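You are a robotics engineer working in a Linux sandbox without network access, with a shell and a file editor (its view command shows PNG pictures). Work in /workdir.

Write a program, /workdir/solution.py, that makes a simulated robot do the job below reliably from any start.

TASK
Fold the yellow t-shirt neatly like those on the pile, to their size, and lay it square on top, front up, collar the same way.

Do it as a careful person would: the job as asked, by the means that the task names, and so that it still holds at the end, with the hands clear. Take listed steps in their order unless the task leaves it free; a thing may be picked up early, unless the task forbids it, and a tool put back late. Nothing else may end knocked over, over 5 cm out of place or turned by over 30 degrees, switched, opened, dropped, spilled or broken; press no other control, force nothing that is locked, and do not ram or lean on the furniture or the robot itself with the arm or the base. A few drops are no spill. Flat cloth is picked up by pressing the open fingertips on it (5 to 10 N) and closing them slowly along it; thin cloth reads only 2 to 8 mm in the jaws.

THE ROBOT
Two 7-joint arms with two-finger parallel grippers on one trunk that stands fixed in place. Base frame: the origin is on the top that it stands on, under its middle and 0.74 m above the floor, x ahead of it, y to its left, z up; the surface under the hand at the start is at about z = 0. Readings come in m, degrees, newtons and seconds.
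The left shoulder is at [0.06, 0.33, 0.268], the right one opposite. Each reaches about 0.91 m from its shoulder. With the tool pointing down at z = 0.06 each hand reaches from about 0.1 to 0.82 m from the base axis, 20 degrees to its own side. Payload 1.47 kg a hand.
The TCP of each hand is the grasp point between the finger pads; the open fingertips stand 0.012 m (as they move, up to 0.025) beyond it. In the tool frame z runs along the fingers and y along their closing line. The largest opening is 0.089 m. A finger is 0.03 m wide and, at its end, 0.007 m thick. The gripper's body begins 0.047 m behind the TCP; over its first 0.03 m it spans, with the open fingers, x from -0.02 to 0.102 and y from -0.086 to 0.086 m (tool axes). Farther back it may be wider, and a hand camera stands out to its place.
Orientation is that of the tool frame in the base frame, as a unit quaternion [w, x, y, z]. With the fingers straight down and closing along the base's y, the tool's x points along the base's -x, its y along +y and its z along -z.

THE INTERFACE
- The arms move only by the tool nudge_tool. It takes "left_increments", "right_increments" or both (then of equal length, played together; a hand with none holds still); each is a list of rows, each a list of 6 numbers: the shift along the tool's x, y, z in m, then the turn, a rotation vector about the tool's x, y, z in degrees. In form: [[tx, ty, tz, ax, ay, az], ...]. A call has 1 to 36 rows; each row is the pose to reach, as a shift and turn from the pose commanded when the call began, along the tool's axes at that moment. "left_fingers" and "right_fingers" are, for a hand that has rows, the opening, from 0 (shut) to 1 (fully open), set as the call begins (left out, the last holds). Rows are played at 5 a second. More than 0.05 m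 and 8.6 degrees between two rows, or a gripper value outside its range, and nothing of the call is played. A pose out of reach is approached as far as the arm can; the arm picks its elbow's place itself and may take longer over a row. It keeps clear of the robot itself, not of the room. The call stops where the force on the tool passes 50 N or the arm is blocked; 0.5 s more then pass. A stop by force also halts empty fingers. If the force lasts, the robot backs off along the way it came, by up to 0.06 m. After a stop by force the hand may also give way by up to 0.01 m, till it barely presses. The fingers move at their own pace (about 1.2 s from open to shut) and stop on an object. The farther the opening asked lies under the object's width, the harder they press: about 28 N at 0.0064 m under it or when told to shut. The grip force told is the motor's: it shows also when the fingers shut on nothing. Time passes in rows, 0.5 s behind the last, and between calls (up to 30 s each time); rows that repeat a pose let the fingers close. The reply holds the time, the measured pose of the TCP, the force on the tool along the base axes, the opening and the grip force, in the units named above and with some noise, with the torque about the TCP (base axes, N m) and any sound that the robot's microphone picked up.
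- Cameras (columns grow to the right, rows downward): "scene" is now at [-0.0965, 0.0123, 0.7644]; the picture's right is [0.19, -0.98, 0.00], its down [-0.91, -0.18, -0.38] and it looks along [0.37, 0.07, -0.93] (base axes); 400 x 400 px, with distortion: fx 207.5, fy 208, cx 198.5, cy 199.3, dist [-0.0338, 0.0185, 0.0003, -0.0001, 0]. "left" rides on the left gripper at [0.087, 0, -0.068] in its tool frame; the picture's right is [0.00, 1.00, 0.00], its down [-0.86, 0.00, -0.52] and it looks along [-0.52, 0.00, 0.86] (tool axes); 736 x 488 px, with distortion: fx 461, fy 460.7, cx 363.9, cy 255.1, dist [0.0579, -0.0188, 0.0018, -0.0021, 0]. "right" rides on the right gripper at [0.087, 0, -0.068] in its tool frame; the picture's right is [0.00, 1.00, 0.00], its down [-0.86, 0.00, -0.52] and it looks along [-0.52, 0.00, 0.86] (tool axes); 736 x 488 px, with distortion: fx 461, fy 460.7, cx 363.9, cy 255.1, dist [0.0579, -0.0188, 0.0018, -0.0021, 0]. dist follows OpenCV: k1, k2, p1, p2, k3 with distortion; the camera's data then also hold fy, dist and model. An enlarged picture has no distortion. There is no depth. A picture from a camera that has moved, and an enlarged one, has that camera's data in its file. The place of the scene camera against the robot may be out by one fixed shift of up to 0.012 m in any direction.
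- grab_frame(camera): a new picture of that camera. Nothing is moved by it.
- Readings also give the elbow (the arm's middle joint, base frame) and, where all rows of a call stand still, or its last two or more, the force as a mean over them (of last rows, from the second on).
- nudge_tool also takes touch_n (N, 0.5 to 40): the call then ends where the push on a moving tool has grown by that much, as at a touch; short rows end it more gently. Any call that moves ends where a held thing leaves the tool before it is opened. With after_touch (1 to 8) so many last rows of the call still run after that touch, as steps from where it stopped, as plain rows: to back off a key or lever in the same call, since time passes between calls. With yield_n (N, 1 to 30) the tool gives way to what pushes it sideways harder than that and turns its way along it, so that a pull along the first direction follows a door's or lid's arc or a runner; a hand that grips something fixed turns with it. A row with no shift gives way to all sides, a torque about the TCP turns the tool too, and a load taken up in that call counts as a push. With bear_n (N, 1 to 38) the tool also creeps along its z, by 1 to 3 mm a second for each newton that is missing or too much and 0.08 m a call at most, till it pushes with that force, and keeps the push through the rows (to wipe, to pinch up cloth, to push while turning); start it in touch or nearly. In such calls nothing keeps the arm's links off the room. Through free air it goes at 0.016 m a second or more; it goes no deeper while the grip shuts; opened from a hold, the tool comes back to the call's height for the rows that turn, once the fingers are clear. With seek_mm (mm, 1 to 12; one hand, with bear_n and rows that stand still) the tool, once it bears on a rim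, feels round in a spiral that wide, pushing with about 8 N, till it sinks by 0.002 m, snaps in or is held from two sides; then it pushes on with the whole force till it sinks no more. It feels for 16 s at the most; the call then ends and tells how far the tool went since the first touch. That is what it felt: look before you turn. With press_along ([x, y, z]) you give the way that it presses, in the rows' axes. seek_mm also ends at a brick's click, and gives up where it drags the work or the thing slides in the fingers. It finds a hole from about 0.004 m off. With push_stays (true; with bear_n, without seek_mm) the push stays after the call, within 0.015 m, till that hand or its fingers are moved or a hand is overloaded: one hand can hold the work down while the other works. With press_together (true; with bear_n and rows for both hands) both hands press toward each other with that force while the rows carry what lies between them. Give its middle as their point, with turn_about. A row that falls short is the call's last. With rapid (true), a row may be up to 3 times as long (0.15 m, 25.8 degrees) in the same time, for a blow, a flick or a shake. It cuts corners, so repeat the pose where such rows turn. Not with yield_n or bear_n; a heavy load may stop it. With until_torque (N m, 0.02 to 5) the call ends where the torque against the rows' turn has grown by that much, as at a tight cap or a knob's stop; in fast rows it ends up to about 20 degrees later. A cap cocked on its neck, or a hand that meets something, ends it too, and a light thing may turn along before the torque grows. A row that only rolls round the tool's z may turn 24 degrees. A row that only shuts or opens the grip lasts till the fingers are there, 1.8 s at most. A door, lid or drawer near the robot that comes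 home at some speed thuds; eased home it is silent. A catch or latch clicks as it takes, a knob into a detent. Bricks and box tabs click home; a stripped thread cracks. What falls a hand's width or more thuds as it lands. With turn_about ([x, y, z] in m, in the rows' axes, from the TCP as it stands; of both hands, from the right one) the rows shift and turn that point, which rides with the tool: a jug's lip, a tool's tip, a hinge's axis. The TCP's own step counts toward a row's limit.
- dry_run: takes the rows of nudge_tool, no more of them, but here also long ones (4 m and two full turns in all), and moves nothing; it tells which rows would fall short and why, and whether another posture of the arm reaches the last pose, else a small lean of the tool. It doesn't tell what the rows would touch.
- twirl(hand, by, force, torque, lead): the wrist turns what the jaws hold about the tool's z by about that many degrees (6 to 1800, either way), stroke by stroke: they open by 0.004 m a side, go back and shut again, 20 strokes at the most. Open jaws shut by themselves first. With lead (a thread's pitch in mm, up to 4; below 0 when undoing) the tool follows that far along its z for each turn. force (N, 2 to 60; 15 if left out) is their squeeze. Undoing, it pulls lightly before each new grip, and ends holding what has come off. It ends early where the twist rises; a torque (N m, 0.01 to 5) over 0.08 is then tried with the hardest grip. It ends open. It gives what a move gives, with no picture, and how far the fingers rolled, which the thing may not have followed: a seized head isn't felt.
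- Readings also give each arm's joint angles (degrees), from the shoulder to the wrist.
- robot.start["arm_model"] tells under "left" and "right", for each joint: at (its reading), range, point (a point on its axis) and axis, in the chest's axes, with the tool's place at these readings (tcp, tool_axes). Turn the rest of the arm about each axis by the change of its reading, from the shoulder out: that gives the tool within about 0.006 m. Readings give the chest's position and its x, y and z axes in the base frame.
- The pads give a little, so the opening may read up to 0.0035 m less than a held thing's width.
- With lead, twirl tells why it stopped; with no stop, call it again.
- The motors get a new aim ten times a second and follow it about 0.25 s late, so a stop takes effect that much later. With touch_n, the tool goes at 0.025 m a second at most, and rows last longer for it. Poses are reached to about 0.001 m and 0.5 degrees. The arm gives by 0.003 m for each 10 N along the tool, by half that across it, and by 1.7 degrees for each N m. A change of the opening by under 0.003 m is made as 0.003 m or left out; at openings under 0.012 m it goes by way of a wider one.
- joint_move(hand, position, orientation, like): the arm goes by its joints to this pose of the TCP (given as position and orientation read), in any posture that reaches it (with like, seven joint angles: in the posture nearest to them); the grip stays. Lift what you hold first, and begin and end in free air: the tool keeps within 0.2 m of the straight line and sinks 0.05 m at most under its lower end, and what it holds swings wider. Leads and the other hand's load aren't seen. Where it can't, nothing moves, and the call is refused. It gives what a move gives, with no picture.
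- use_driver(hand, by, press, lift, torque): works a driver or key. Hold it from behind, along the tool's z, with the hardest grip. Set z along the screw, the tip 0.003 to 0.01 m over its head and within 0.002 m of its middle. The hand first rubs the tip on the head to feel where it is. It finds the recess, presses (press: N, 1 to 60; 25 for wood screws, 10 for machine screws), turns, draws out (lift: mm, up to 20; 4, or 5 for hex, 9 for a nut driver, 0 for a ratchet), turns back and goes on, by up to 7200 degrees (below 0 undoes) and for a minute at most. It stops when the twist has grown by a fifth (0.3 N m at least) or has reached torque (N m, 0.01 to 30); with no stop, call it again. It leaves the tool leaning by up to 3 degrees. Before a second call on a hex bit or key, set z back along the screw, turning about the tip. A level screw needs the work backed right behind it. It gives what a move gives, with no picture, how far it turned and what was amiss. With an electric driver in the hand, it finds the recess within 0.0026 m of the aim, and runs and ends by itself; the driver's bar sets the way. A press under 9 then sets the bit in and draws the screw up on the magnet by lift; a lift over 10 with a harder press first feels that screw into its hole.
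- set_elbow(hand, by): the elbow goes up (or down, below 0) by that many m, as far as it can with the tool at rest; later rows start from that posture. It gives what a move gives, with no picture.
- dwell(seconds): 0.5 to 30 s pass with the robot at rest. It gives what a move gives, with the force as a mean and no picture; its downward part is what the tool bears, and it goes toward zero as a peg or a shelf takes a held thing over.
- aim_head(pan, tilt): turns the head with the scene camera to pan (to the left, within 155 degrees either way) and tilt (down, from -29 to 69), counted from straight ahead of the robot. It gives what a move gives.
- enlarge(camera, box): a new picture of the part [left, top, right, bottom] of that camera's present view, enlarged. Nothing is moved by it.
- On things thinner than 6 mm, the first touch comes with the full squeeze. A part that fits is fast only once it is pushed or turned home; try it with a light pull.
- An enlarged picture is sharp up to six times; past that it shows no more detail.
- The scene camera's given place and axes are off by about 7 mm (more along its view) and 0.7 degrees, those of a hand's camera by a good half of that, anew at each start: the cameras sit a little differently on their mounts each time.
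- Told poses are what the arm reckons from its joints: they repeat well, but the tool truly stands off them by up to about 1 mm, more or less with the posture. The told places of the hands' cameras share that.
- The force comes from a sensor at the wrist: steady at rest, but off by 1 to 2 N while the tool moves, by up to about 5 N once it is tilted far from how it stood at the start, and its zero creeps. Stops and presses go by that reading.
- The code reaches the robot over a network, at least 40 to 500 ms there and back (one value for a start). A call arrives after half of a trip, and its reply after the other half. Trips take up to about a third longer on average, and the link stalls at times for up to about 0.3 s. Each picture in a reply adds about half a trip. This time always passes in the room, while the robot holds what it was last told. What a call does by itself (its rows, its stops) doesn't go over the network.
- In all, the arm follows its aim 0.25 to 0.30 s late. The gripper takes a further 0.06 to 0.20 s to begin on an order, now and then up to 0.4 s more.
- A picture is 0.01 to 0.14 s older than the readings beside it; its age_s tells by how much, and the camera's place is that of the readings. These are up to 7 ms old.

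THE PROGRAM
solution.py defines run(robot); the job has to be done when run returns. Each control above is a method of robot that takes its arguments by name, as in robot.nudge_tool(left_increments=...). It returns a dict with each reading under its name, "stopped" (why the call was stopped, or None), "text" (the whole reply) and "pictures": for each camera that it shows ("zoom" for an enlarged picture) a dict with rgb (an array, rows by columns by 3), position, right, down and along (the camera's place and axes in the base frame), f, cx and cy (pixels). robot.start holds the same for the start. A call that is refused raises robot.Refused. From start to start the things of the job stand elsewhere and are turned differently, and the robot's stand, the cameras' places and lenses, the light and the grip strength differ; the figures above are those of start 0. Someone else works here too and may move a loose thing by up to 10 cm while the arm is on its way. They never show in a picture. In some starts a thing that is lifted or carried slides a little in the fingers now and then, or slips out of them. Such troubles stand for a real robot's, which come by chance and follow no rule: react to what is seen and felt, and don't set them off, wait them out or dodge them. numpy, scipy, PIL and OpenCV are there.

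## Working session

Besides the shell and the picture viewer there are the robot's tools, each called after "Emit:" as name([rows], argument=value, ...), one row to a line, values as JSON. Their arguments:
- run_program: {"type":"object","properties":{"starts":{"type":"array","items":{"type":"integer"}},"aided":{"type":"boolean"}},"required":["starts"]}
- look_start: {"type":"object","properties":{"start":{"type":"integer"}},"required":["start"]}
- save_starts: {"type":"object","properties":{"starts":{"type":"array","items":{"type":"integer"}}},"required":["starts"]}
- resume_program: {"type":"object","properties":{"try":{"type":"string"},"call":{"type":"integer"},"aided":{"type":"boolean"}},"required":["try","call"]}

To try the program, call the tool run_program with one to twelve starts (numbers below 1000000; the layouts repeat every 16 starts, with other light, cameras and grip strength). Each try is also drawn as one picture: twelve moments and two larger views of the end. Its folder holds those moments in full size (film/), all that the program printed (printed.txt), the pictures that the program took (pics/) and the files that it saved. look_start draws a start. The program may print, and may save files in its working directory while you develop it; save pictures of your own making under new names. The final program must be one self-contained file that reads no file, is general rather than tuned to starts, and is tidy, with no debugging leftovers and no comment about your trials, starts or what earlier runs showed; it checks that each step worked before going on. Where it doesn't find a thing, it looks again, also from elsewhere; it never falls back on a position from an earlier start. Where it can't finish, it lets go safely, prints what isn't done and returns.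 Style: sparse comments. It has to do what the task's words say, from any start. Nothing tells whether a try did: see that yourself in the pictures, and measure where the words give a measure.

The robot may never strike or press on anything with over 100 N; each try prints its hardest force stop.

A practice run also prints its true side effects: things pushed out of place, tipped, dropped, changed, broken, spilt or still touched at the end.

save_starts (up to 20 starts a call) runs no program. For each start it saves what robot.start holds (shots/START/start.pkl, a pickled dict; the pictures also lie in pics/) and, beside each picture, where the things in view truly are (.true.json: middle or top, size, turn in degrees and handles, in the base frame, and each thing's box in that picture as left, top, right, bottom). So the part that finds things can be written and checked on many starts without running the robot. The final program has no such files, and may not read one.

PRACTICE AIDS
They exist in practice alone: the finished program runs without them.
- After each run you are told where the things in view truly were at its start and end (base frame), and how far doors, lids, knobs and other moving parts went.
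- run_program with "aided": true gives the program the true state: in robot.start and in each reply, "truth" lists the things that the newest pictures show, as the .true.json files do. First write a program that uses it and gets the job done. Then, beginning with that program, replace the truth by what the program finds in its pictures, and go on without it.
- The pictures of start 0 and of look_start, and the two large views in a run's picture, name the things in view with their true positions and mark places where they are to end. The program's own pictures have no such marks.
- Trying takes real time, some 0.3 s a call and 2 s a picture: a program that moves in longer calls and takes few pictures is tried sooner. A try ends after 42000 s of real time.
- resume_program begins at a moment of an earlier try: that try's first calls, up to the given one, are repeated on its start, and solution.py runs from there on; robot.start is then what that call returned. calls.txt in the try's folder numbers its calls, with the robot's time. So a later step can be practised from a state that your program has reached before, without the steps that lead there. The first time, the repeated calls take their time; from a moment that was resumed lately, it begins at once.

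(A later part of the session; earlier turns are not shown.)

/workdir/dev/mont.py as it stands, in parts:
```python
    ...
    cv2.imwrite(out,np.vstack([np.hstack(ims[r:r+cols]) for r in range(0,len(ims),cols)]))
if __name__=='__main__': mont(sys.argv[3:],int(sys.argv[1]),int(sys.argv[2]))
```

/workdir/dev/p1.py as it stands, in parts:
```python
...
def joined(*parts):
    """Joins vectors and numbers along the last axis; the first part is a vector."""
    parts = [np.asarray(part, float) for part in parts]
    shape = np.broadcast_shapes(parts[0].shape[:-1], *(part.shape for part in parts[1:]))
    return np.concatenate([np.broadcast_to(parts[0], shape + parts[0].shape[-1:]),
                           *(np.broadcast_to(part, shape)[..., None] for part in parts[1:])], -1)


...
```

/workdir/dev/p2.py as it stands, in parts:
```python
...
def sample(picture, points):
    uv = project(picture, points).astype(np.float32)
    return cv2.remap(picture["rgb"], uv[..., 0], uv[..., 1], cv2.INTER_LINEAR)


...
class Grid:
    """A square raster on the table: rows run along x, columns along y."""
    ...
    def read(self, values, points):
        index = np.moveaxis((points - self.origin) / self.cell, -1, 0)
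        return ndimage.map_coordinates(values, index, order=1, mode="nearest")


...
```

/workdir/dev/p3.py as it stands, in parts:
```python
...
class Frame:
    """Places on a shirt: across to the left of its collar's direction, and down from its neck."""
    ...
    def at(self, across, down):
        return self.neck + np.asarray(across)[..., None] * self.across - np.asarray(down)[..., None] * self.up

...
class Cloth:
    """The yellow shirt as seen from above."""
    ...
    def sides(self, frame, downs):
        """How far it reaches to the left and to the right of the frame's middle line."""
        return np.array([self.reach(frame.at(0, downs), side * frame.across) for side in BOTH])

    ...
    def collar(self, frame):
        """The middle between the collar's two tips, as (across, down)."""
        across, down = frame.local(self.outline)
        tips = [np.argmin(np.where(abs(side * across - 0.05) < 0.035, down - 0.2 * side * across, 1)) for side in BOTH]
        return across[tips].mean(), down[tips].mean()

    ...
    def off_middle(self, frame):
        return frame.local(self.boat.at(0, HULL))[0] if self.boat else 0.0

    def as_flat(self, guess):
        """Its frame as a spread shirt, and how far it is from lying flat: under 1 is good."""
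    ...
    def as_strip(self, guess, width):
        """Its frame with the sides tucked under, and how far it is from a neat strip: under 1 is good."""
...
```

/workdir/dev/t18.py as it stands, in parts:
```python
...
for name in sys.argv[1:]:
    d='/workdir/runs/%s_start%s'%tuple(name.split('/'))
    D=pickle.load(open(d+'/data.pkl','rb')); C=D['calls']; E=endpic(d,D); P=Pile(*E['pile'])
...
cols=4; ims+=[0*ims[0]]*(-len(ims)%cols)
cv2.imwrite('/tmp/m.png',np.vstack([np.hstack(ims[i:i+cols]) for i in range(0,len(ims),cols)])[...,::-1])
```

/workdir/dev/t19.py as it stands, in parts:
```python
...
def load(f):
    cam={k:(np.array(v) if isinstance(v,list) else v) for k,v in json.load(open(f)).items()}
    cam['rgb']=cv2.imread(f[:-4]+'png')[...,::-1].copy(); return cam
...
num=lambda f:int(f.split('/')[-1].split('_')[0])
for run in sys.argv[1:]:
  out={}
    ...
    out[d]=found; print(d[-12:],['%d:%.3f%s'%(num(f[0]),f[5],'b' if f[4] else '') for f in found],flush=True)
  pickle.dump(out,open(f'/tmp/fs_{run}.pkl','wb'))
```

View /workdir/runs/024_start238/film.png

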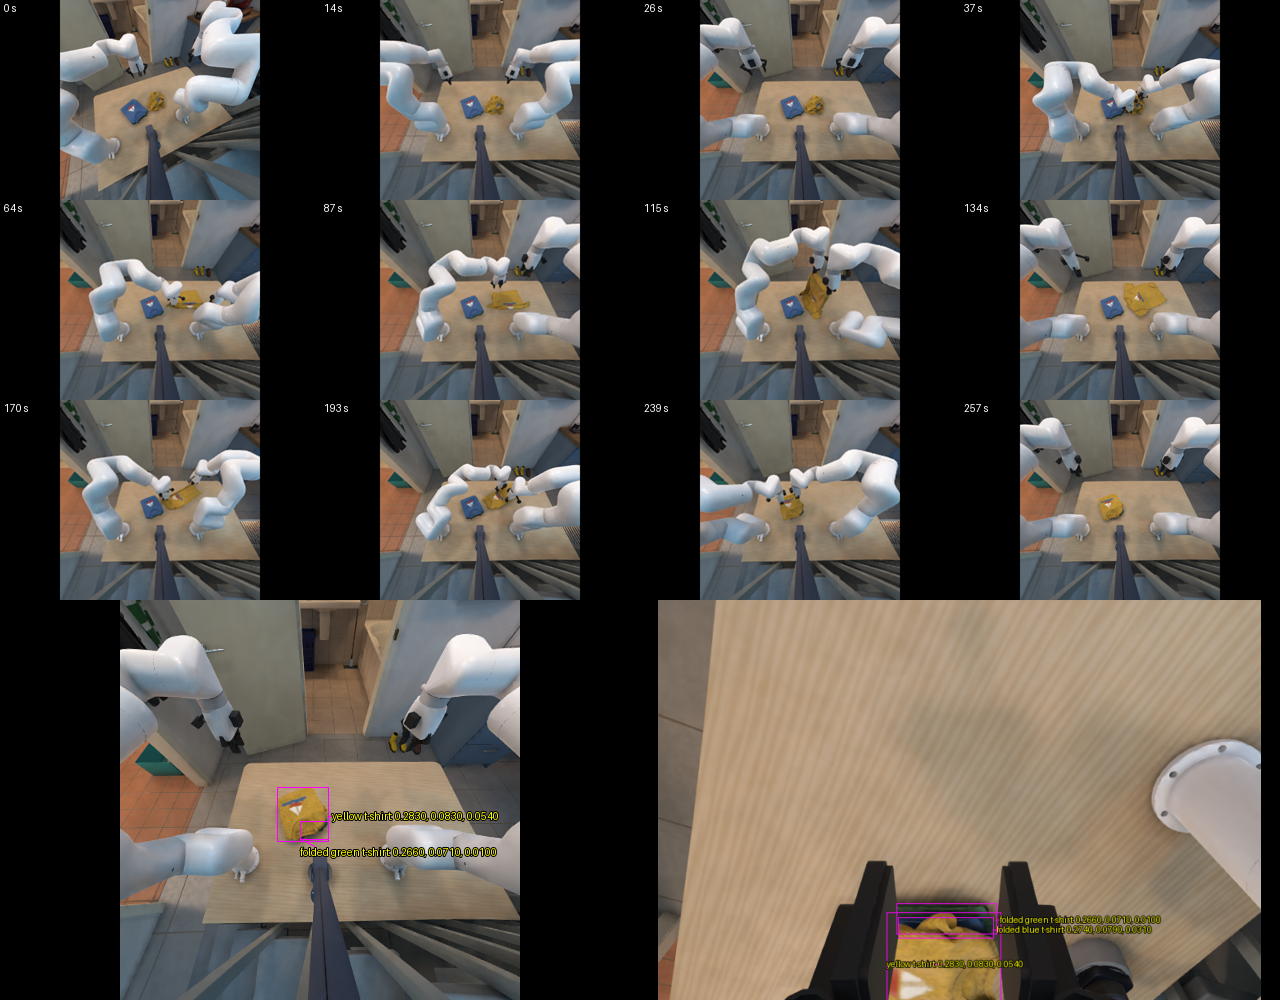

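```bash
cd /workdir; cat > dev/t20.py <<'EOF'
"""t20.py RUN/START...: flat shirt and strip pictures (after t19.py)"""
import sys
exec(open('/workdir/dev/t19.py').read().split('for run in')[0])
np.set_printoptions(precision=2,suppress=True,linewidth=220)
def cloth(f):
    z,origin,size,bits,boat,area=f
    g=Grid(origin+size*0.0015/2,size*0.0015/2,0.0015); m=np.unpackbits(bits)[:size*size].reshape(size,size)>0
    return Cloth(g,m,boat and Frame(*boat))
def stages(d,cache={}):
    run=d.split('/')[-1][:3]
    if run not in cache: cache[run]=pickle.load(open(f'/tmp/fs_{run}.pkl','rb'))
    F=cache[run][d]; k=[i for i,f in enumerate(F) if f[5]>0.115 and f[4]]
    if not k: return None
    k=k[-1]; s=[f for f in F[k+1:] if 0.06<f[5]<0.1 and f[4]]
    return (F[k],s[0],F[-1],F[k-1]) if s else None
if __name__=='__main__':
  ims=[]; S=310
  for name in sys.argv[1:]:
    flat,strip,_,_=stages('/workdir/runs/%s_start%s'%tuple(name.split('/'))); c,s=cloth(flat),cloth(strip)
    f,a=c.as_flat(c.boat); g,b=s.as_strip(s.boat,0.171); t=np.linspace(-0.25,0.25,S); U,V=np.meshgrid(-t,t+0.215)
    im=np.vstack([sample(load(x[0]),joined(fr.at(U,V),0.008)) for x,fr in ((flat,f),(strip,g))]).copy()
    cv2.putText(im,name,(3,14),0,0.5,(255,0,0),1); ims.append(im); print(name,a,b)
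  cols=6; ims+=[0*ims[0]]*(-len(ims)%cols)
  cv2.imwrite('/tmp/m.png',np.vstack([np.hstack(ims[i:i+cols]) for i in range(0,len(ims),cols)])[...,::-1])
EOF
python3 dev/t20.py 024/238 023/217 024/232 024/230 024/231 024/227 024/224 024/225 024/226 024/233 024/236 024/239
```

```text
024/238 [0.43 0.04 0.23 0.16] [0.67 0.27 0.34 0.85]
023/217 [1.07 0.16 0.43 0.15] [0.42 0.3  0.28 0.86]
024/232 [0.25 0.12 0.17 0.21] [0.28 0.11 0.25 0.29]
024/230 [0.5  0.28 0.17 0.3 ] [0.11 0.11 0.01 0.63]
024/231 [0.43 0.16 0.27 0.29] [0.2  0.4  0.18 0.  ]
024/227 [0.32 0.2  0.37 0.21] [0.36 0.08 0.68 0.3 ]
024/224 [0.57 0.36 0.27 0.06] [0.15 0.2  0.11 0.  ]
024/225 [0.29 0.16 0.1  0.17] [0.06 0.1  0.48 0.3 ]
024/226 [0.39 0.24 0.13 0.06] [0.15 0.29 0.24 0.19]
024/233 [0.21 0.16 0.2  0.06] [0.03 0.24 0.45 0.63]
024/236 [0.46 0.12 0.2  0.08] [0.09 0.29 0.13 0.02]
024/239 [0.36 0.2  0.2  0.01] [0.2  0.21 0.05 0.12]
```

View /tmp/m.png

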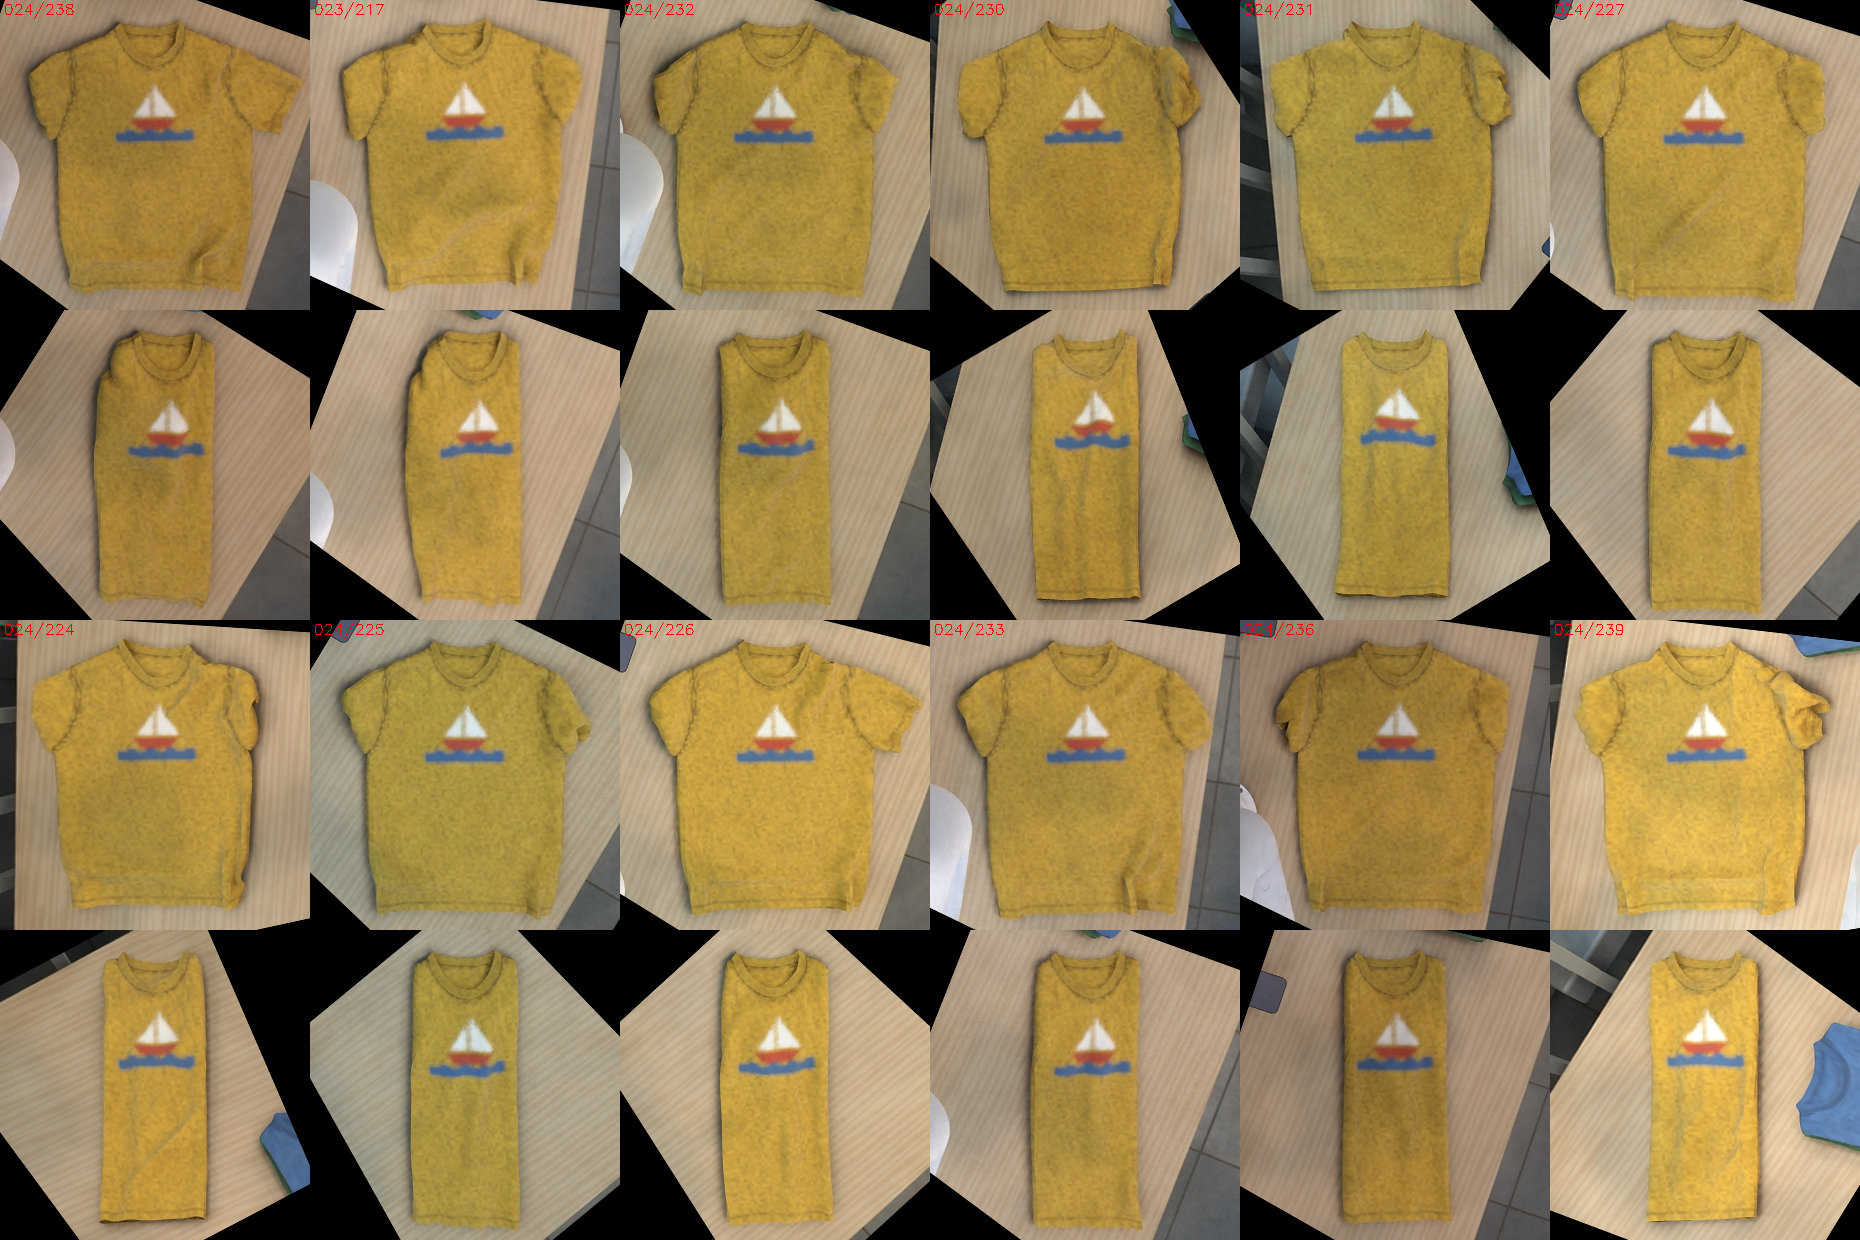

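```bash
cd /workdir; sed -n '/STEP tuck/,/STEP stack/p' runs/023_start217/log.txt | cut -c1-200 | grep -v "^==" | head -70; head -c 1500 runs/024_start238/calls.txt; echo; sed -n 70,95p runs/024_start238/calls.txt | cut -c1-200
```

```text
STEP tuck
PLAN cost 0.681 [ 0.29  -0.256  0.     9.542  0.353] {'left': -90, 'right': 89} [ 0.34 -0.26] -180.0 -1.0 crowd 0.002 cpu 1.5
PLAN cost 0.604 [ 0.441 -0.227  0.     9.464  0.366] {'left': -90, 'right': 90} [ 0.44 -0.2 ] 20.0 1.0 crowd 0.005 cpu 1.5
#79 joint_move left t=157.3 real=3256 
   l 0.411 -0.046 0.123 h-81 l(-0,0) F[0.6, -0.6, -0.5] w0.0500 g0 q[45, 13, 1, 113, 0, 52, -33] sw0.00 ex0.14
   r 0.400 -0.330 0.330 h-80 l(0,-0) F[-0.1, -0.5, 0.0] w0.0497 g0 q[0, -26, 0, 121, 0, 84, 79] sw0.00 ex-0.03
#80 joint_move right t=162.0 real=3269 
   l 0.411 -0.046 0.123 h-81 l(-0,0) F[0.4, -0.5, -0.5] w0.0500 g0 q[45, 13, 1, 113, 0, 52, -33] sw0.00 ex0.14
   r 0.471 -0.408 0.122 h99 l(-0,0) F[0.2, -0.7, -0.2] w0.0497 g0 q[-3, -3, -7, 135, 0, 48, -109] sw0.00 ex0.10
#81 {'left_fingers': 0.45, 'right_fingers': 0.45} rows=6 t=164.8 real=3297 
   l 0.411 -0.047 0.012 h-81 l(0,0) F[0.7, -0.6, -0.3] w0.0400 g0 q[45, 25, 2, 118, -1, 36, -32] sw0.00 ex0.18
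   r 0.471 -0.408 0.013 h99 l(-0,0) F[0.7, -0.8, 0.1] w0.0396 g0 q[-8, 11, -2, 139, 1, 29, -111] sw0.00 ex0.17
#83 {'bear_n': 6} rows=4 t=166.7 real=3339 
   l 0.411 -0.048 0.003 h-81 l(0,0) F[-0.2, 0.1, 3.4] w0.0400 g0 q[45, 26, 2, 118, -1, 35, -32] sw0.00 ex0.18
   r 0.471 -0.408 0.003 h99 l(-0,0) F[0.2, -0.5, 1.2] w0.0396 g0 q[-8, 12, -2, 139, 1, 27, -111] sw0.00 ex0.17
#84 {'bear_n': 6} rows=4 t=168.3 real=3381 
   l 0.412 -0.049 0.003 h-81 l(0,-0) F[-0.7, 0.5, 7.0] w0.0403 g0 q[45, 26, 2, 117, -1, 35, -32] sw0.00 ex0.18
   r 0.472 -0.408 0.002 h99 l(0,0) F[-0.9, 0.0, 6.3] w0.0400 g1 q[-8, 12, -2, 139, 1, 27, -111] sw0.00 ex0.17
#85 {'bear_n': 6, 'left_fingers': 0.0, 'right_fingers': 0.0} rows=1 t=174.6 real=3607 
   l 0.412 -0.049 0.004 h-81 l(0,-0) F[0.1, -0.6, 4.8] w0.0036 g28 q[44, 26, 2, 117, -1, 35, -32] sw0.01 ex0.18
   r 0.472 -0.408 0.003 h99 l(0,-0) F[1.1, -0.1, 5.1] w0.0040 g8 q[-8, 12, -2, 139, 0, 27, -110] sw0.00 ex0.17
#86 {} rows=19 t=179.4 real=3749 
   l 0.402 -0.019 0.340 h-70 l(-0,0) F[0.6, -0.6, -0.8] w0.0036 g28 q[41, 2, 3, 91, 0, 86, -24] sw0.00 ex0.11
   r 0.526 -0.362 0.340 h112 l(7,-0) F[0.6, -0.4, -0.5] w0.0036 g8 q[-3, -8, 0, 105, 0, 75, -116] sw0.00 ex0.07
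#87 {'touch_n': 2.5} rows=7 t=181.8 real=3794 stopped in row 7 (right hand): the force on the tool changed by as much as was asked; the commanded pose now lies on the row's lin
   l 0.396 -0.003 0.340 h-70 l(-0,0) F[1.2, -2.8, -0.5] w0.0036 g28 q[41, 0, 3, 95, 0, 85, -25] sw0.00 ex0.10
   r 0.532 -0.377 0.340 h112 l(10,0) F[0.0, 2.1, -0.5] w0.0040 g8 q[-4, -10, -2, 108, 1, 71, -118] sw0.00 ex0.06
TAUT from 0.365 to 0.397 pull 2.4
#88 {} rows=15 t=185.7 real=3871 
   l 0.228 -0.066 0.173 h-70 l(-0,-0) F[1.3, -2.5, -0.5] w0.0036 g28 q[50, -5, 16, 128, 2, 57, -5] sw0.01 ex0.06
   r 0.362 -0.440 0.172 h110 l(1,-0) F[-0.6, 1.5, -0.4] w0.0040 g8 q[-9, -28, -9, 148, -5, 58, -125] sw0.03 ex-0.03
#89 set_elbow right t=186.8 real=3891 
   l 0.227 -0.066 0.172 h-70 l(-0,-0) F[1.4, -2.6, -0.7] w0.0036 g28 q[50, -5, 16, 128, 2, 57, -5] sw0.01 ex0.06
   r 0.363 -0.439 0.172 h110 l(1,-0) F[-0.5, 1.9, -0.4] w0.0040 g8 q[-9, -28, -9, 148, -5, 58, -125] sw0.03 ex-0.03
#90 {} rows=16 t=190.8 real=3989 
   l 0.373 -0.013 0.015 h-70 l(0,-0) F[0.7, -2.5, -0.1] w0.0036 g27 q[39, 17, 8, 130, -4, 32, -18] sw0.01 ex0.16
   r 0.507 -0.386 0.013 h110 l(-0,0) F[-0.4, 1.3, 0.0] w0.0036 g8 q[-2, 15, -5, 132, 3, 32, -119] sw0.01 ex0.19
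#91 {'left_fingers': 0.28, 'right_fingers': 0.28} rows=1 t=192.1 real=4020 
   l 0.372 -0.013 0.014 h-70 l(0,-0) F[0.6, -0.5, -0.2] w0.0245 g0 q[39, 17, 8, 130, -4, 32, -18] sw0.01 ex0.16
   r 0.507 -0.387 0.014 h110 l(-0,0) F[0.4, -0.9, -0.1] w0.0248 g0 q[-2, 15, -5, 132, 3, 32, -119] sw0.01 ex0.19
#92 {} rows=4 t=193.8 real=4056 
   l 0.409 0.001 0.020 h-70 l(0,-0) F[0.4, -0.8, -0.1] w0.0245 g0 q[35, 18, 7, 126, -4, 34, -23] sw0.01 ex0.17
   r 0.545 -0.373 0.019 h112 l(19,0) F[0.9, 0.0, 0.1] w0.0248 g0 q[-7, 14, 3, 142, 12, 4, -129] sw0.00 ex0.18
#93 {} rows=4 t=196.2 real=4080 
   l 0.409 0.001 0.150 h-70 l(0,-0) F[0.2, -0.4, -0.6] w0.0245 g0 q[34, 5, 9, 120, -1, 54, -25] sw0.00 ex0.12
   r 0.501 -0.374 0.150 h112 l(19,0) F[0.4, -0.2, -0.5] w0.0248 g0 q[-7, -13, 0, 147, 5, 27, -123] sw0.00 ex0.04
#94 joint_move left t=198.9 real=4088 
   l 0.400 0.329 0.330 h-70 l(-0,0) F[0.5, -0.5, 0.0] w0.0245 g0 q[0, -26, 0, 121, 0, 85, -69] sw0.00 ex-0.02
   r 0.502 -0.374 0.149 h112 l(19,0) F[0.4, -0.1, -0.2] w0.0248 g0 q[-7, -12, 0, 147, 5, 27, -123] sw0.00 ex0.05
#95 joint_move right t=201.0 real=4094 
   l 0.400 0.329 0.330 h-70 l(-0,0) F[0.6, -0.4, 0.1] w0.0245 g0 q[0, -26, 0, 121, 0, 85, -69] sw0.00 ex-0.02
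   r 0.401 -0.329 0.330 h90 l(0,0) F[0.4, -0.8, -0.2] w0.0248 g0 q[1, -26, 0, 121, 0, 84, -89] sw0.00 ex-0.02
FLAWS flat [5.607 7.    7.833 2.643] strip [0.687 0.321 0.483 0.895]
STEP stack
1 1.5 s aim_head
2 2.6 s set_elbow
3 4.7 s nudge_tool
4 6.6 s joint_move
5 8.5 s joint_move
6 8.7 s grab_frame
7 14.0 s nudge_tool
8 14.2 s enlarge
9 14.6 s enlarge
10 16.8 s nudge_tool
11 18.1 s nudge_tool
12 18.3 s enlarge
13 18.7 s enlarge
14 19.9 s set_elbow
15 22.1 s nudge_tool
16 23.6 s joint_move
17 25.1 s joint_move
18 25.3 s grab_frame
19 25.7 s grab_frame
20 26.0 s enlarge
21 26.3 s enlarge
22 28.6 s joint_move
23 28.8 s grab_frame
24 32.2 s joint_move
25 33.6 s joint_move
26 34.9 s set_elbow
27 37.3 s nudge_tool
28 37.5 s grab_frame
29 39.1 s nudge_tool
30 40.7 s nudge_tool
31 46.5 s nudge_tool
32 53.5 s nudge_tool
33 58.5 s nudge_tool
34 63.9 s nudge_tool
35 65.7 s nudge_tool
36 67.0 s nudge_tool
37 69.3 s joint_move
38 70.9 s joint_move
39 71.1 s grab_frame
40 71.4 s enlarge
41 71.8 s enlarge
42 86.7 s joint_move
43 89.8 s joint_move
44 91.7 s nudge_tool
45 92.0 s grab_frame
46 93.6 s nudge_tool
47 95.2 s nudge_tool
48 97.0 s nudge_tool
49 101.6 s nudge_tool
50 103.0 s nudge_tool
51 104.3 s set_elbow
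52 105.6 s nudge_tool
53 106.9 s set_elbow
54 108.5 s nudge_tool
55 110.8 s set_elbow
56 113.3 s nudge_tool
57 114.8 s nudge_tool
58 115.9 s set_elbow
59 117.4 s nudge_tool
60 118.6 s set_elbow
61 120.4 s nudge_tool
62 121.7 s set_elbow
63 124.3 s nudge_tool
64 126.3 s nudge_tool
65 128.9 s nudge_tool
66 132.3 s joint_move
67 133.9 s joint_move
68 134.1 s grab_frame
69 134.4 s enlarge
70 134.7 s enlarge
71 140.6 s joint_move
72 145.5 s joint_move
73 147.4 s nudge_too
70 134.7 s enlarge
71 140.6 s joint_move
72 145.5 s joint_move
73 147.4 s nudge_tool
74 147.7 s grab_frame
75 149.3 s nudge_tool
76 150.8 s nudge_tool
77 156.6 s nudge_tool
78 160.9 s nudge_tool
79 163.3 s nudge_tool
80 170.1 s nudge_tool
81 171.5 s nudge_tool
82 173.1 s nudge_tool
83 174.6 s nudge_tool
84 176.5 s joint_move
85 178.5 s joint_move
86 178.7 s grab_frame
87 179.0 s enlarge
88 179.4 s enlarge
89 185.3 s joint_move
90 189.1 s nudge_tool
91 190.3 s set_elbow
92 193.0 s nudge_tool
93 193.3 s grab_frame
94 194.9 s nudge_tool
95 197.0 s nudge_tool
```

```bash
cd /workdir; cat > dev/t21.py <<'EOF'
"""t21.py RUNS: table of strip features against the packet's"""
import sys
args=sys.argv[1:]; __name__='x'
exec(open('/workdir/dev/t20.py').read())
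rows=[]
for run in args:
  for d in sorted(glob.glob('/workdir/runs/'+run+'_*')):
    st=stages(d)
    if not st: print(d,'none'); continue
    c,s=cloth(st[0]),cloth(st[1]); g,b=s.as_strip(s.boat,0.171); f=c.as_flat(c.boat)[0]
    w=s.sides(g,np.linspace(0.06,0.39,12)); corner=s.sides(g,np.array([0.035,0.045])).mean(1)-np.median(w,1)
    n=int(d.split('start')[1])
    rows.append((corner.min(),'%s/%d L%d'%(run,n,n%16),'corner',1000*corner,'boat %.0f collar %.0f width %.0f ptp %.0f'%tuple(1000*np.array([s.off_middle(g),s.collar(g)[0],w.sum(0).mean(),np.ptp(w.sum(0))])),'strip',g.neck,'%.0f'%g.heading,'flat',f.neck,'%.0f'%f.heading))
for r in sorted(rows,key=lambda r:r[0]): print(*r[1:])
EOF
python3 dev/t21.py 016 017 018 020 021 022 023 024 > /tmp/t21.txt; head -16 /tmp/t21.txt; echo; grep -E " L(9|14) " /tmp/t21.txt; wc -l /tmp/t21.txt
```

```text
023/217 L9 corner [-26.   -2.5] boat -19 collar -15 width 180 ptp 29 strip [ 0.3  -0.02] 111 flat [ 0.34 -0.04] 97
024/238 L14 corner [-23.5   3. ] boat -19 collar -22 width 186 ptp 22 strip [ 0.29 -0.07] 122 flat [ 0.33 -0.06] 109
021/160 L0 corner [  4. -18.] boat 12 collar 14 width 163 ptp 16 strip [ 0.63 -0.07] -30 flat [ 0.45 -0.05] -93
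018/110 L14 corner [-15.   -2.5] boat -16 collar -8 width 181 ptp 16 strip [ 0.36 -0.08] 109 flat [ 0.35 -0.07] 108
016/70 L6 corner [-14.   -0.5] boat -7 collar 3 width 171 ptp 10 strip [ 0.69 -0.2 ] -30 flat [ 0.57 -0.14] -40
022/190 L14 corner [-13.5   5.5] boat -7 collar 5 width 166 ptp 9 strip [ 0.33 -0.09] 109 flat [ 0.31 -0.09] 108
021/171 L11 corner [-12.5   6. ] boat -10 collar -7 width 169 ptp 8 strip [0.24 0.12] 120 flat [0.32 0.1 ] 101
017/59 L11 corner [-11.5  14. ] boat -9 collar 2 width 168 ptp 16 strip [0.23 0.12] 122 flat [0.35 0.11] 98
021/174 L14 corner [-10.5  -5. ] boat -11 collar -7 width 174 ptp 13 strip [ 0.36 -0.07] 110 flat [ 0.34 -0.07] 111
023/214 L6 corner [-9.5  1.5] boat -9 collar -10 width 174 ptp 6 strip [ 0.68 -0.22] -31 flat [ 0.56 -0.17] -44
016/43 L11 corner [-9.5  3.5] boat -8 collar 1 width 174 ptp 9 strip [0.23 0.12] 121 flat [0.35 0.04] 101
022/206 L14 corner [-9.   5.5] boat -9 collar -3 width 166 ptp 14 strip [ 0.35 -0.05] 110 flat [ 0.33 -0.05] 111
023/218 L10 corner [-9.  3.] boat -4 collar 1 width 168 ptp 7 strip [0.16 0.03] 141 flat [0.33 0.1 ] 101
016/55 L7 corner [ 2.  -8.5] boat 6 collar 5 width 174 ptp 6 strip [ 0.69 -0.17] -31 flat [ 0.53 -0.11] -49
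017/86 L6 corner [-8.5  3.5] boat -6 collar -5 width 172 ptp 11 strip [ 0.71 -0.21] -29 flat [ 0.58 -0.17] -41
023/213 L5 corner [-8.5 -2. ] boat -5 collar 8 width 165 ptp 8 strip [0.21 0.04] 140 flat [0.27 0.1 ] 121

023/217 L9 corner [-26.   -2.5] boat -19 collar -15 width 180 ptp 29 strip [ 0.3  -0.02] 111 flat [ 0.34 -0.04] 97
024/238 L14 corner [-23.5   3. ] boat -19 collar -22 width 186 ptp 22 strip [ 0.29 -0.07] 122 flat [ 0.33 -0.06] 109
018/110 L14 corner [-15.   -2.5] boat -16 collar -8 width 181 ptp 16 strip [ 0.36 -0.08] 109 flat [ 0.35 -0.07] 108
022/190 L14 corner [-13.5   5.5] boat -7 collar 5 width 166 ptp 9 strip [ 0.33 -0.09] 109 flat [ 0.31 -0.09] 108
021/174 L14 corner [-10.5  -5. ] boat -11 collar -7 width 174 ptp 13 strip [ 0.36 -0.07] 110 flat [ 0.34 -0.07] 111
022/206 L14 corner [-9.   5.5] boat -9 collar -3 width 166 ptp 14 strip [ 0.35 -0.05] 110 flat [ 0.33 -0.05] 111
020/153 L9 corner [-8.5 12.5] boat -13 collar -11 width 160 ptp 9 strip [ 0.3  -0.07] 112 flat [ 0.33 -0.01] 101
016/46 L14 corner [-8.  4.] boat -9 collar 2 width 173 ptp 4 strip [ 0.34 -0.06] 111 flat [ 0.33 -0.04] 109
024/233 L9 corner [-7.5  3. ] boat -14 collar -4 width 172 ptp 7 strip [ 0.3  -0.01] 112 flat [ 0.35 -0.05] 98
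020/158 L14 corner [-6.5 -5.5] boat -3 collar 14 width 161 ptp 24 strip [ 0.37 -0.06] 109 flat [ 0.34 -0.06] 111
018/105 L9 corner [-4.5 -2. ] boat -8 collar 5 width 172 ptp 14 strip [ 0.31 -0.03] 110 flat [ 0.34 -0.03] 101
017/62 L14 corner [-2.  -3.5] boat -7 collar 17 width 178 ptp 6 strip [ 0.35 -0.04] 110 flat [ 0.33 -0.04] 109
022/201 L9 corner [ 2.  -2.5] boat 2 collar 6 width 163 ptp 6 strip [ 0.41 -0.01] 91 flat [ 0.36 -0.02] 100
021/169 L9 corner [-1.5  1. ] boat -3 collar -1 width 169 ptp 8 strip [ 0.31 -0.06] 110 flat [ 0.34 -0.02] 99
023/222 L14 corner [ 0. -1.] boat -7 collar -0 width 169 ptp 8 strip [ 0.35 -0.07] 110 flat [ 0.33 -0.06] 111
016/41 L9 corner [-1. -1.] boat -3 collar 5 width 175 ptp 10 strip [ 0.31 -0.03] 108 flat [ 0.34 -0.05] 99
022/185 L9 corner [1.5 5.5] boat -11 collar -1 width 167 ptp 8 strip [ 0.32 -0.07] 109 flat [ 0.36 -0.04] 98
96 /tmp/t21.txt
```

```bash
cd /workdir; python3 - <<'EOF'
__name__='x'
exec(open('/workdir/dev/t20.py').read())
ims=[]; S=460
for name in '023/217 024/238 021/160 018/110'.split():
    flat,strip,_,_=stages('/workdir/runs/%s_start%s'%tuple(name.split('/'))); c,s=cloth(flat),cloth(strip)
    f,a=c.as_flat(c.boat); g,b=s.as_strip(s.boat,0.171); t=np.linspace(-0.14,0.14,S); U,V=np.meshgrid(-t,t+0.09)
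    t=np.linspace(-0.25,0.25,S); U2,V2=np.meshgrid(-t,t+0.2)
    ims.append(np.vstack([sample(load(strip[0]),joined(g.at(U,V),0.008)),sample(load(flat[0]),joined(f.at(U2,V2),0.008))]))
cv2.imwrite('/tmp/m.png',np.hstack(ims)[...,::-1])
EOF
for d in runs/016_* runs/017_* runs/018_* runs/020_* runs/023_*; do n=${d##*start}; r=$(basename $d | cut -c1-3); t=$(sed -n '/STEP tuck/,$p' $d/log.txt | grep TAUT | tail -1); [ -z "$t" ] && t=$(grep TAUT $d/log.txt | tail -1); echo "$(grep "^$r/$n " /tmp/t21.txt | sed 's/ strip.*//') $t"; done | sort -t'[' -k2,2n | head -62
```

```text
023/217 L9 corner [-26.   -2.5] boat -19 collar -15 width 180 ptp 29 TAUT from 0.365 to 0.397 pull 2.4
018/110 L14 corner [-15.   -2.5] boat -16 collar -8 width 181 ptp 16 TAUT from 0.368 to 0.393 pull 2.1
016/70 L6 corner [-14.   -0.5] boat -7 collar 3 width 171 ptp 10 TAUT from 0.362 to 0.388 pull 2.3
017/59 L11 corner [-11.5  14. ] boat -9 collar 2 width 168 ptp 16 TAUT from 0.354 to 0.386 pull 1.9
016/43 L11 corner [-9.5  3.5] boat -8 collar 1 width 174 ptp 9 TAUT from 0.365 to 0.388 pull 2.1
023/214 L6 corner [-9.5  1.5] boat -9 collar -10 width 174 ptp 6 TAUT from 0.365 to 0.391 pull 1.8
023/218 L10 corner [-9.  3.] boat -4 collar 1 width 168 ptp 7 TAUT from 0.364 to 0.387 pull 2.2
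017/86 L6 corner [-8.5  3.5] boat -6 collar -5 width 172 ptp 11 TAUT from 0.364 to 0.389 pull 1.5
020/153 L9 corner [-8.5 12.5] boat -13 collar -11 width 160 ptp 9 TAUT from 0.372 to 0.391 pull 2.0
023/213 L5 corner [-8.5 -2. ] boat -5 collar 8 width 165 ptp 8 TAUT from 0.363 to 0.387 pull 1.9
016/46 L14 corner [-8.  4.] boat -9 collar 2 width 173 ptp 4 TAUT from 0.366 to 0.395 pull 1.8
020/145 L1 corner [-8.  7.] boat -6 collar -7 width 163 ptp 11 TAUT from 0.364 to 0.391 pull 2.4
016/44 L12 corner [-7. -1.] boat -1 collar 6 width 173 ptp 15 TAUT from 0.364 to 0.391 pull 2.1
018/102 L6 corner [-7.   2.5] boat -8 collar -8 width 165 ptp 4 TAUT from 0.366 to 0.389 pull 1.6
023/209 L1 corner [-7.   1.5] boat -3 collar 2 width 169 ptp 9 TAUT from 0.362 to 0.389 pull 1.9
020/158 L14 corner [-6.5 -5.5] boat -3 collar 14 width 161 ptp 24 TAUT from 0.361 to 0.392 pull 2.3
020/152 L8 corner [-6. -5.] boat -7 collar -6 width 175 ptp 22 TAUT from 0.367 to 0.399 pull 1.7
016/33 L1 corner [-5.5  2.5] boat -7 collar 9 width 165 ptp 9 TAUT from 0.358 to 0.386 pull 2.4
020/150 L6 corner [-5.  4.] boat -2 collar -2 width 159 ptp 4 TAUT from 0.361 to 0.390 pull 2.0
017/60 L12 corner [-4.5  0. ] boat -7 collar -9 width 173 ptp 5 TAUT from 0.372 to 0.399 pull 2.3
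018/105 L9 corner [-4.5 -2. ] boat -8 collar 5 width 172 ptp 14 TAUT from 0.369 to 0.393 pull 1.6
020/147 L3 corner [-4.5  0. ] boat 11 collar 3 width 174 ptp 21 TAUT from 0.361 to 0.395 pull 2.2
020/154 L10 corner [-4.5 -4. ] boat -7 collar 3 width 167 ptp 14 TAUT from 0.367 to 0.393 pull 2.1
016/54 L6 corner [-3.5  3. ] boat -1 collar 3 width 173 ptp 9 TAUT from 0.361 to 0.385 pull 1.6
018/107 L11 corner [-3.   8.5] boat 1 collar -5 width 166 ptp 9 TAUT from 0.367 to 0.394 pull 2.0
016/42 L10 corner [-2.5 -1. ] boat 6 collar -3 width 172 ptp 12 TAUT from 0.362 to 0.393 pull 1.9
017/52 L4 corner [-2.5  0. ] boat -13 collar -6 width 172 ptp 7 TAUT from 0.359 to 0.388 pull 2.1
017/53 L5 corner [-2.5  0. ] boat -2 collar 14 width 162 ptp 6 TAUT from 0.359 to 0.385 pull 1.9
018/112 L0 corner [-2.5 -2. ] boat 3 collar 3 width 174 ptp 16 TAUT from 0.364 to 0.389 pull 2.4
020/157 L13 corner [-2.5 -6. ] boat -1 collar 8 width 170 ptp 25 TAUT from 0.358 to 0.391 pull 1.8
023/220 L12 corner [-2.5 -2.5] boat 1 collar 2 width 171 ptp 15 TAUT from 0.368 to 0.393 pull 2.5
017/62 L14 corner [-2.  -3.5] boat -7 collar 17 width 178 ptp 6 TAUT from 0.349 to 0.382 pull 2.4
023/212 L4 corner [-2. -2.] boat -6 collar 1 width 168 ptp 11 TAUT from 0.366 to 0.388 pull 2.0
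016/40 L8 corner [-1.5 -2. ] boat -10 collar 0 width 173 ptp 11 TAUT from 0.370 to 0.394 pull 1.8
023/215 L7 corner [-1.5 -2.5] boat -4 collar 1 width 172 ptp 15 TAUT from 0.369 to 0.391 pull 1.7
023/216 L8 corner [-1.5  1.5] boat -7 collar -3 width 171 ptp 10 TAUT from 0.362 to 0.385 pull 2.2
016/41 L9 corner [-1. -1.] boat -3 collar 5 width 175 ptp 10 TAUT from 0.363 to 0.391 pull 1.9
018/101 L5 corner [-1. -1.] boat 0 collar 9 width 168 ptp 8 TAUT from 0.360 to 0.386 pull 2.3
018/104 L8 corner [-1. -2.] boat -7 collar -3 width 178 ptp 20 TAUT from 0.366 to 0.390 pull 2.1
017/56 L8 corner [-0.5  7. ] boat -7 collar -1 width 172 ptp 8 TAUT from 0.364 to 0.390 pull 2.2
018/111 L15 corner [-0.5 -2. ] boat 7 collar -4 width 173 ptp 7 TAUT from 0.358 to 0.378 pull 2.0
016/34 L2 corner [ 0. -0.] boat -9 collar -10 width 172 ptp 5 TAUT from 0.367 to 0.395 pull 2.2
017/51 L3 corner [0.  3.5] boat -7 collar 6 width 162 ptp 12 TAUT from 0.358 to 0.390 pull 2.2
017/79 L15 corner [0. 1.] boat 5 collar -5 width 168 ptp 8 TAUT from 0.366 to 0.390 pull 2.2
023/222 L14 corner [ 0. -1.] boat -7 collar -0 width 169 ptp 8 TAUT from 0.364 to 0.386 pull 2.2
017/61 L13 corner [ 1. -4.] boat 6 collar 4 width 175 ptp 14 TAUT from 0.368 to 0.390 pull 2.2
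016/63 L15 corner [ 1.5 -4.5] boat 13 collar 7 width 163 ptp 19 TAUT from 0.377 to 0.400 pull 1.6
018/103 L7 corner [ 1.5 -8. ] boat 9 collar 8 width 174 ptp 15 TAUT from 0.370 to 0.393 pull 2.1
020/151 L7 corner [ 1.5 -3. ] boat 1 collar 10 width 170 ptp 5 TAUT from 0.373 to 0.396 pull 1.8
016/55 L7 corner [ 2.  -8.5] boat 6 collar 5 width 174 ptp 6 TAUT from 0.367 to 0.390 pull 2.3
018/108 L12 corner [2.  0.5] boat -7 collar -5 width 172 ptp 8 TAUT from 0.368 to 0.394 pull 2.5
018/114 L2 corner [ 2.  -5.5] boat -3 collar 10 width 169 ptp 6 TAUT from 0.365 to 0.389 pull 2.0
023/219 L11 corner [ 2. -4.] boat 2 collar 10 width 165 ptp 14 TAUT from 0.364 to 0.389 pull 2.3
018/109 L13 corner [ 3. -8.] boat -1 collar 4 width 169 ptp 4 TAUT from 0.366 to 0.385 pull 2.2
017/71 L7 corner [ 4. -8.] boat 13 collar 13 width 170 ptp 7 TAUT from 0.371 to 0.397 pull 2.3
020/156 L12 corner [4.  1.5] boat -5 collar 0 width 164 ptp 6 TAUT from 0.364 to 0.389 pull 2.1
020/144 L0 corner [ 4.5 -8. ] boat 2 collar 4 width 166 ptp 7 TAUT from 0.365 to 0.387 pull 2.2
020/149 L5 corner [ 5. -6.] boat -9 collar 6 width 167 ptp 6 TAUT from 0.351 to 0.376 pull 2.5
023/223 L15 corner [ 6.5 -4.5] boat 12 collar 4 width 169 ptp 3 TAUT from 0.363 to 0.387 pull 2.1
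017/48 L0 corner [15.5 -4. ] boat 20 collar 29 width 173 ptp 18 TAUT from 0.353 to 0.378 pull 1.9
```

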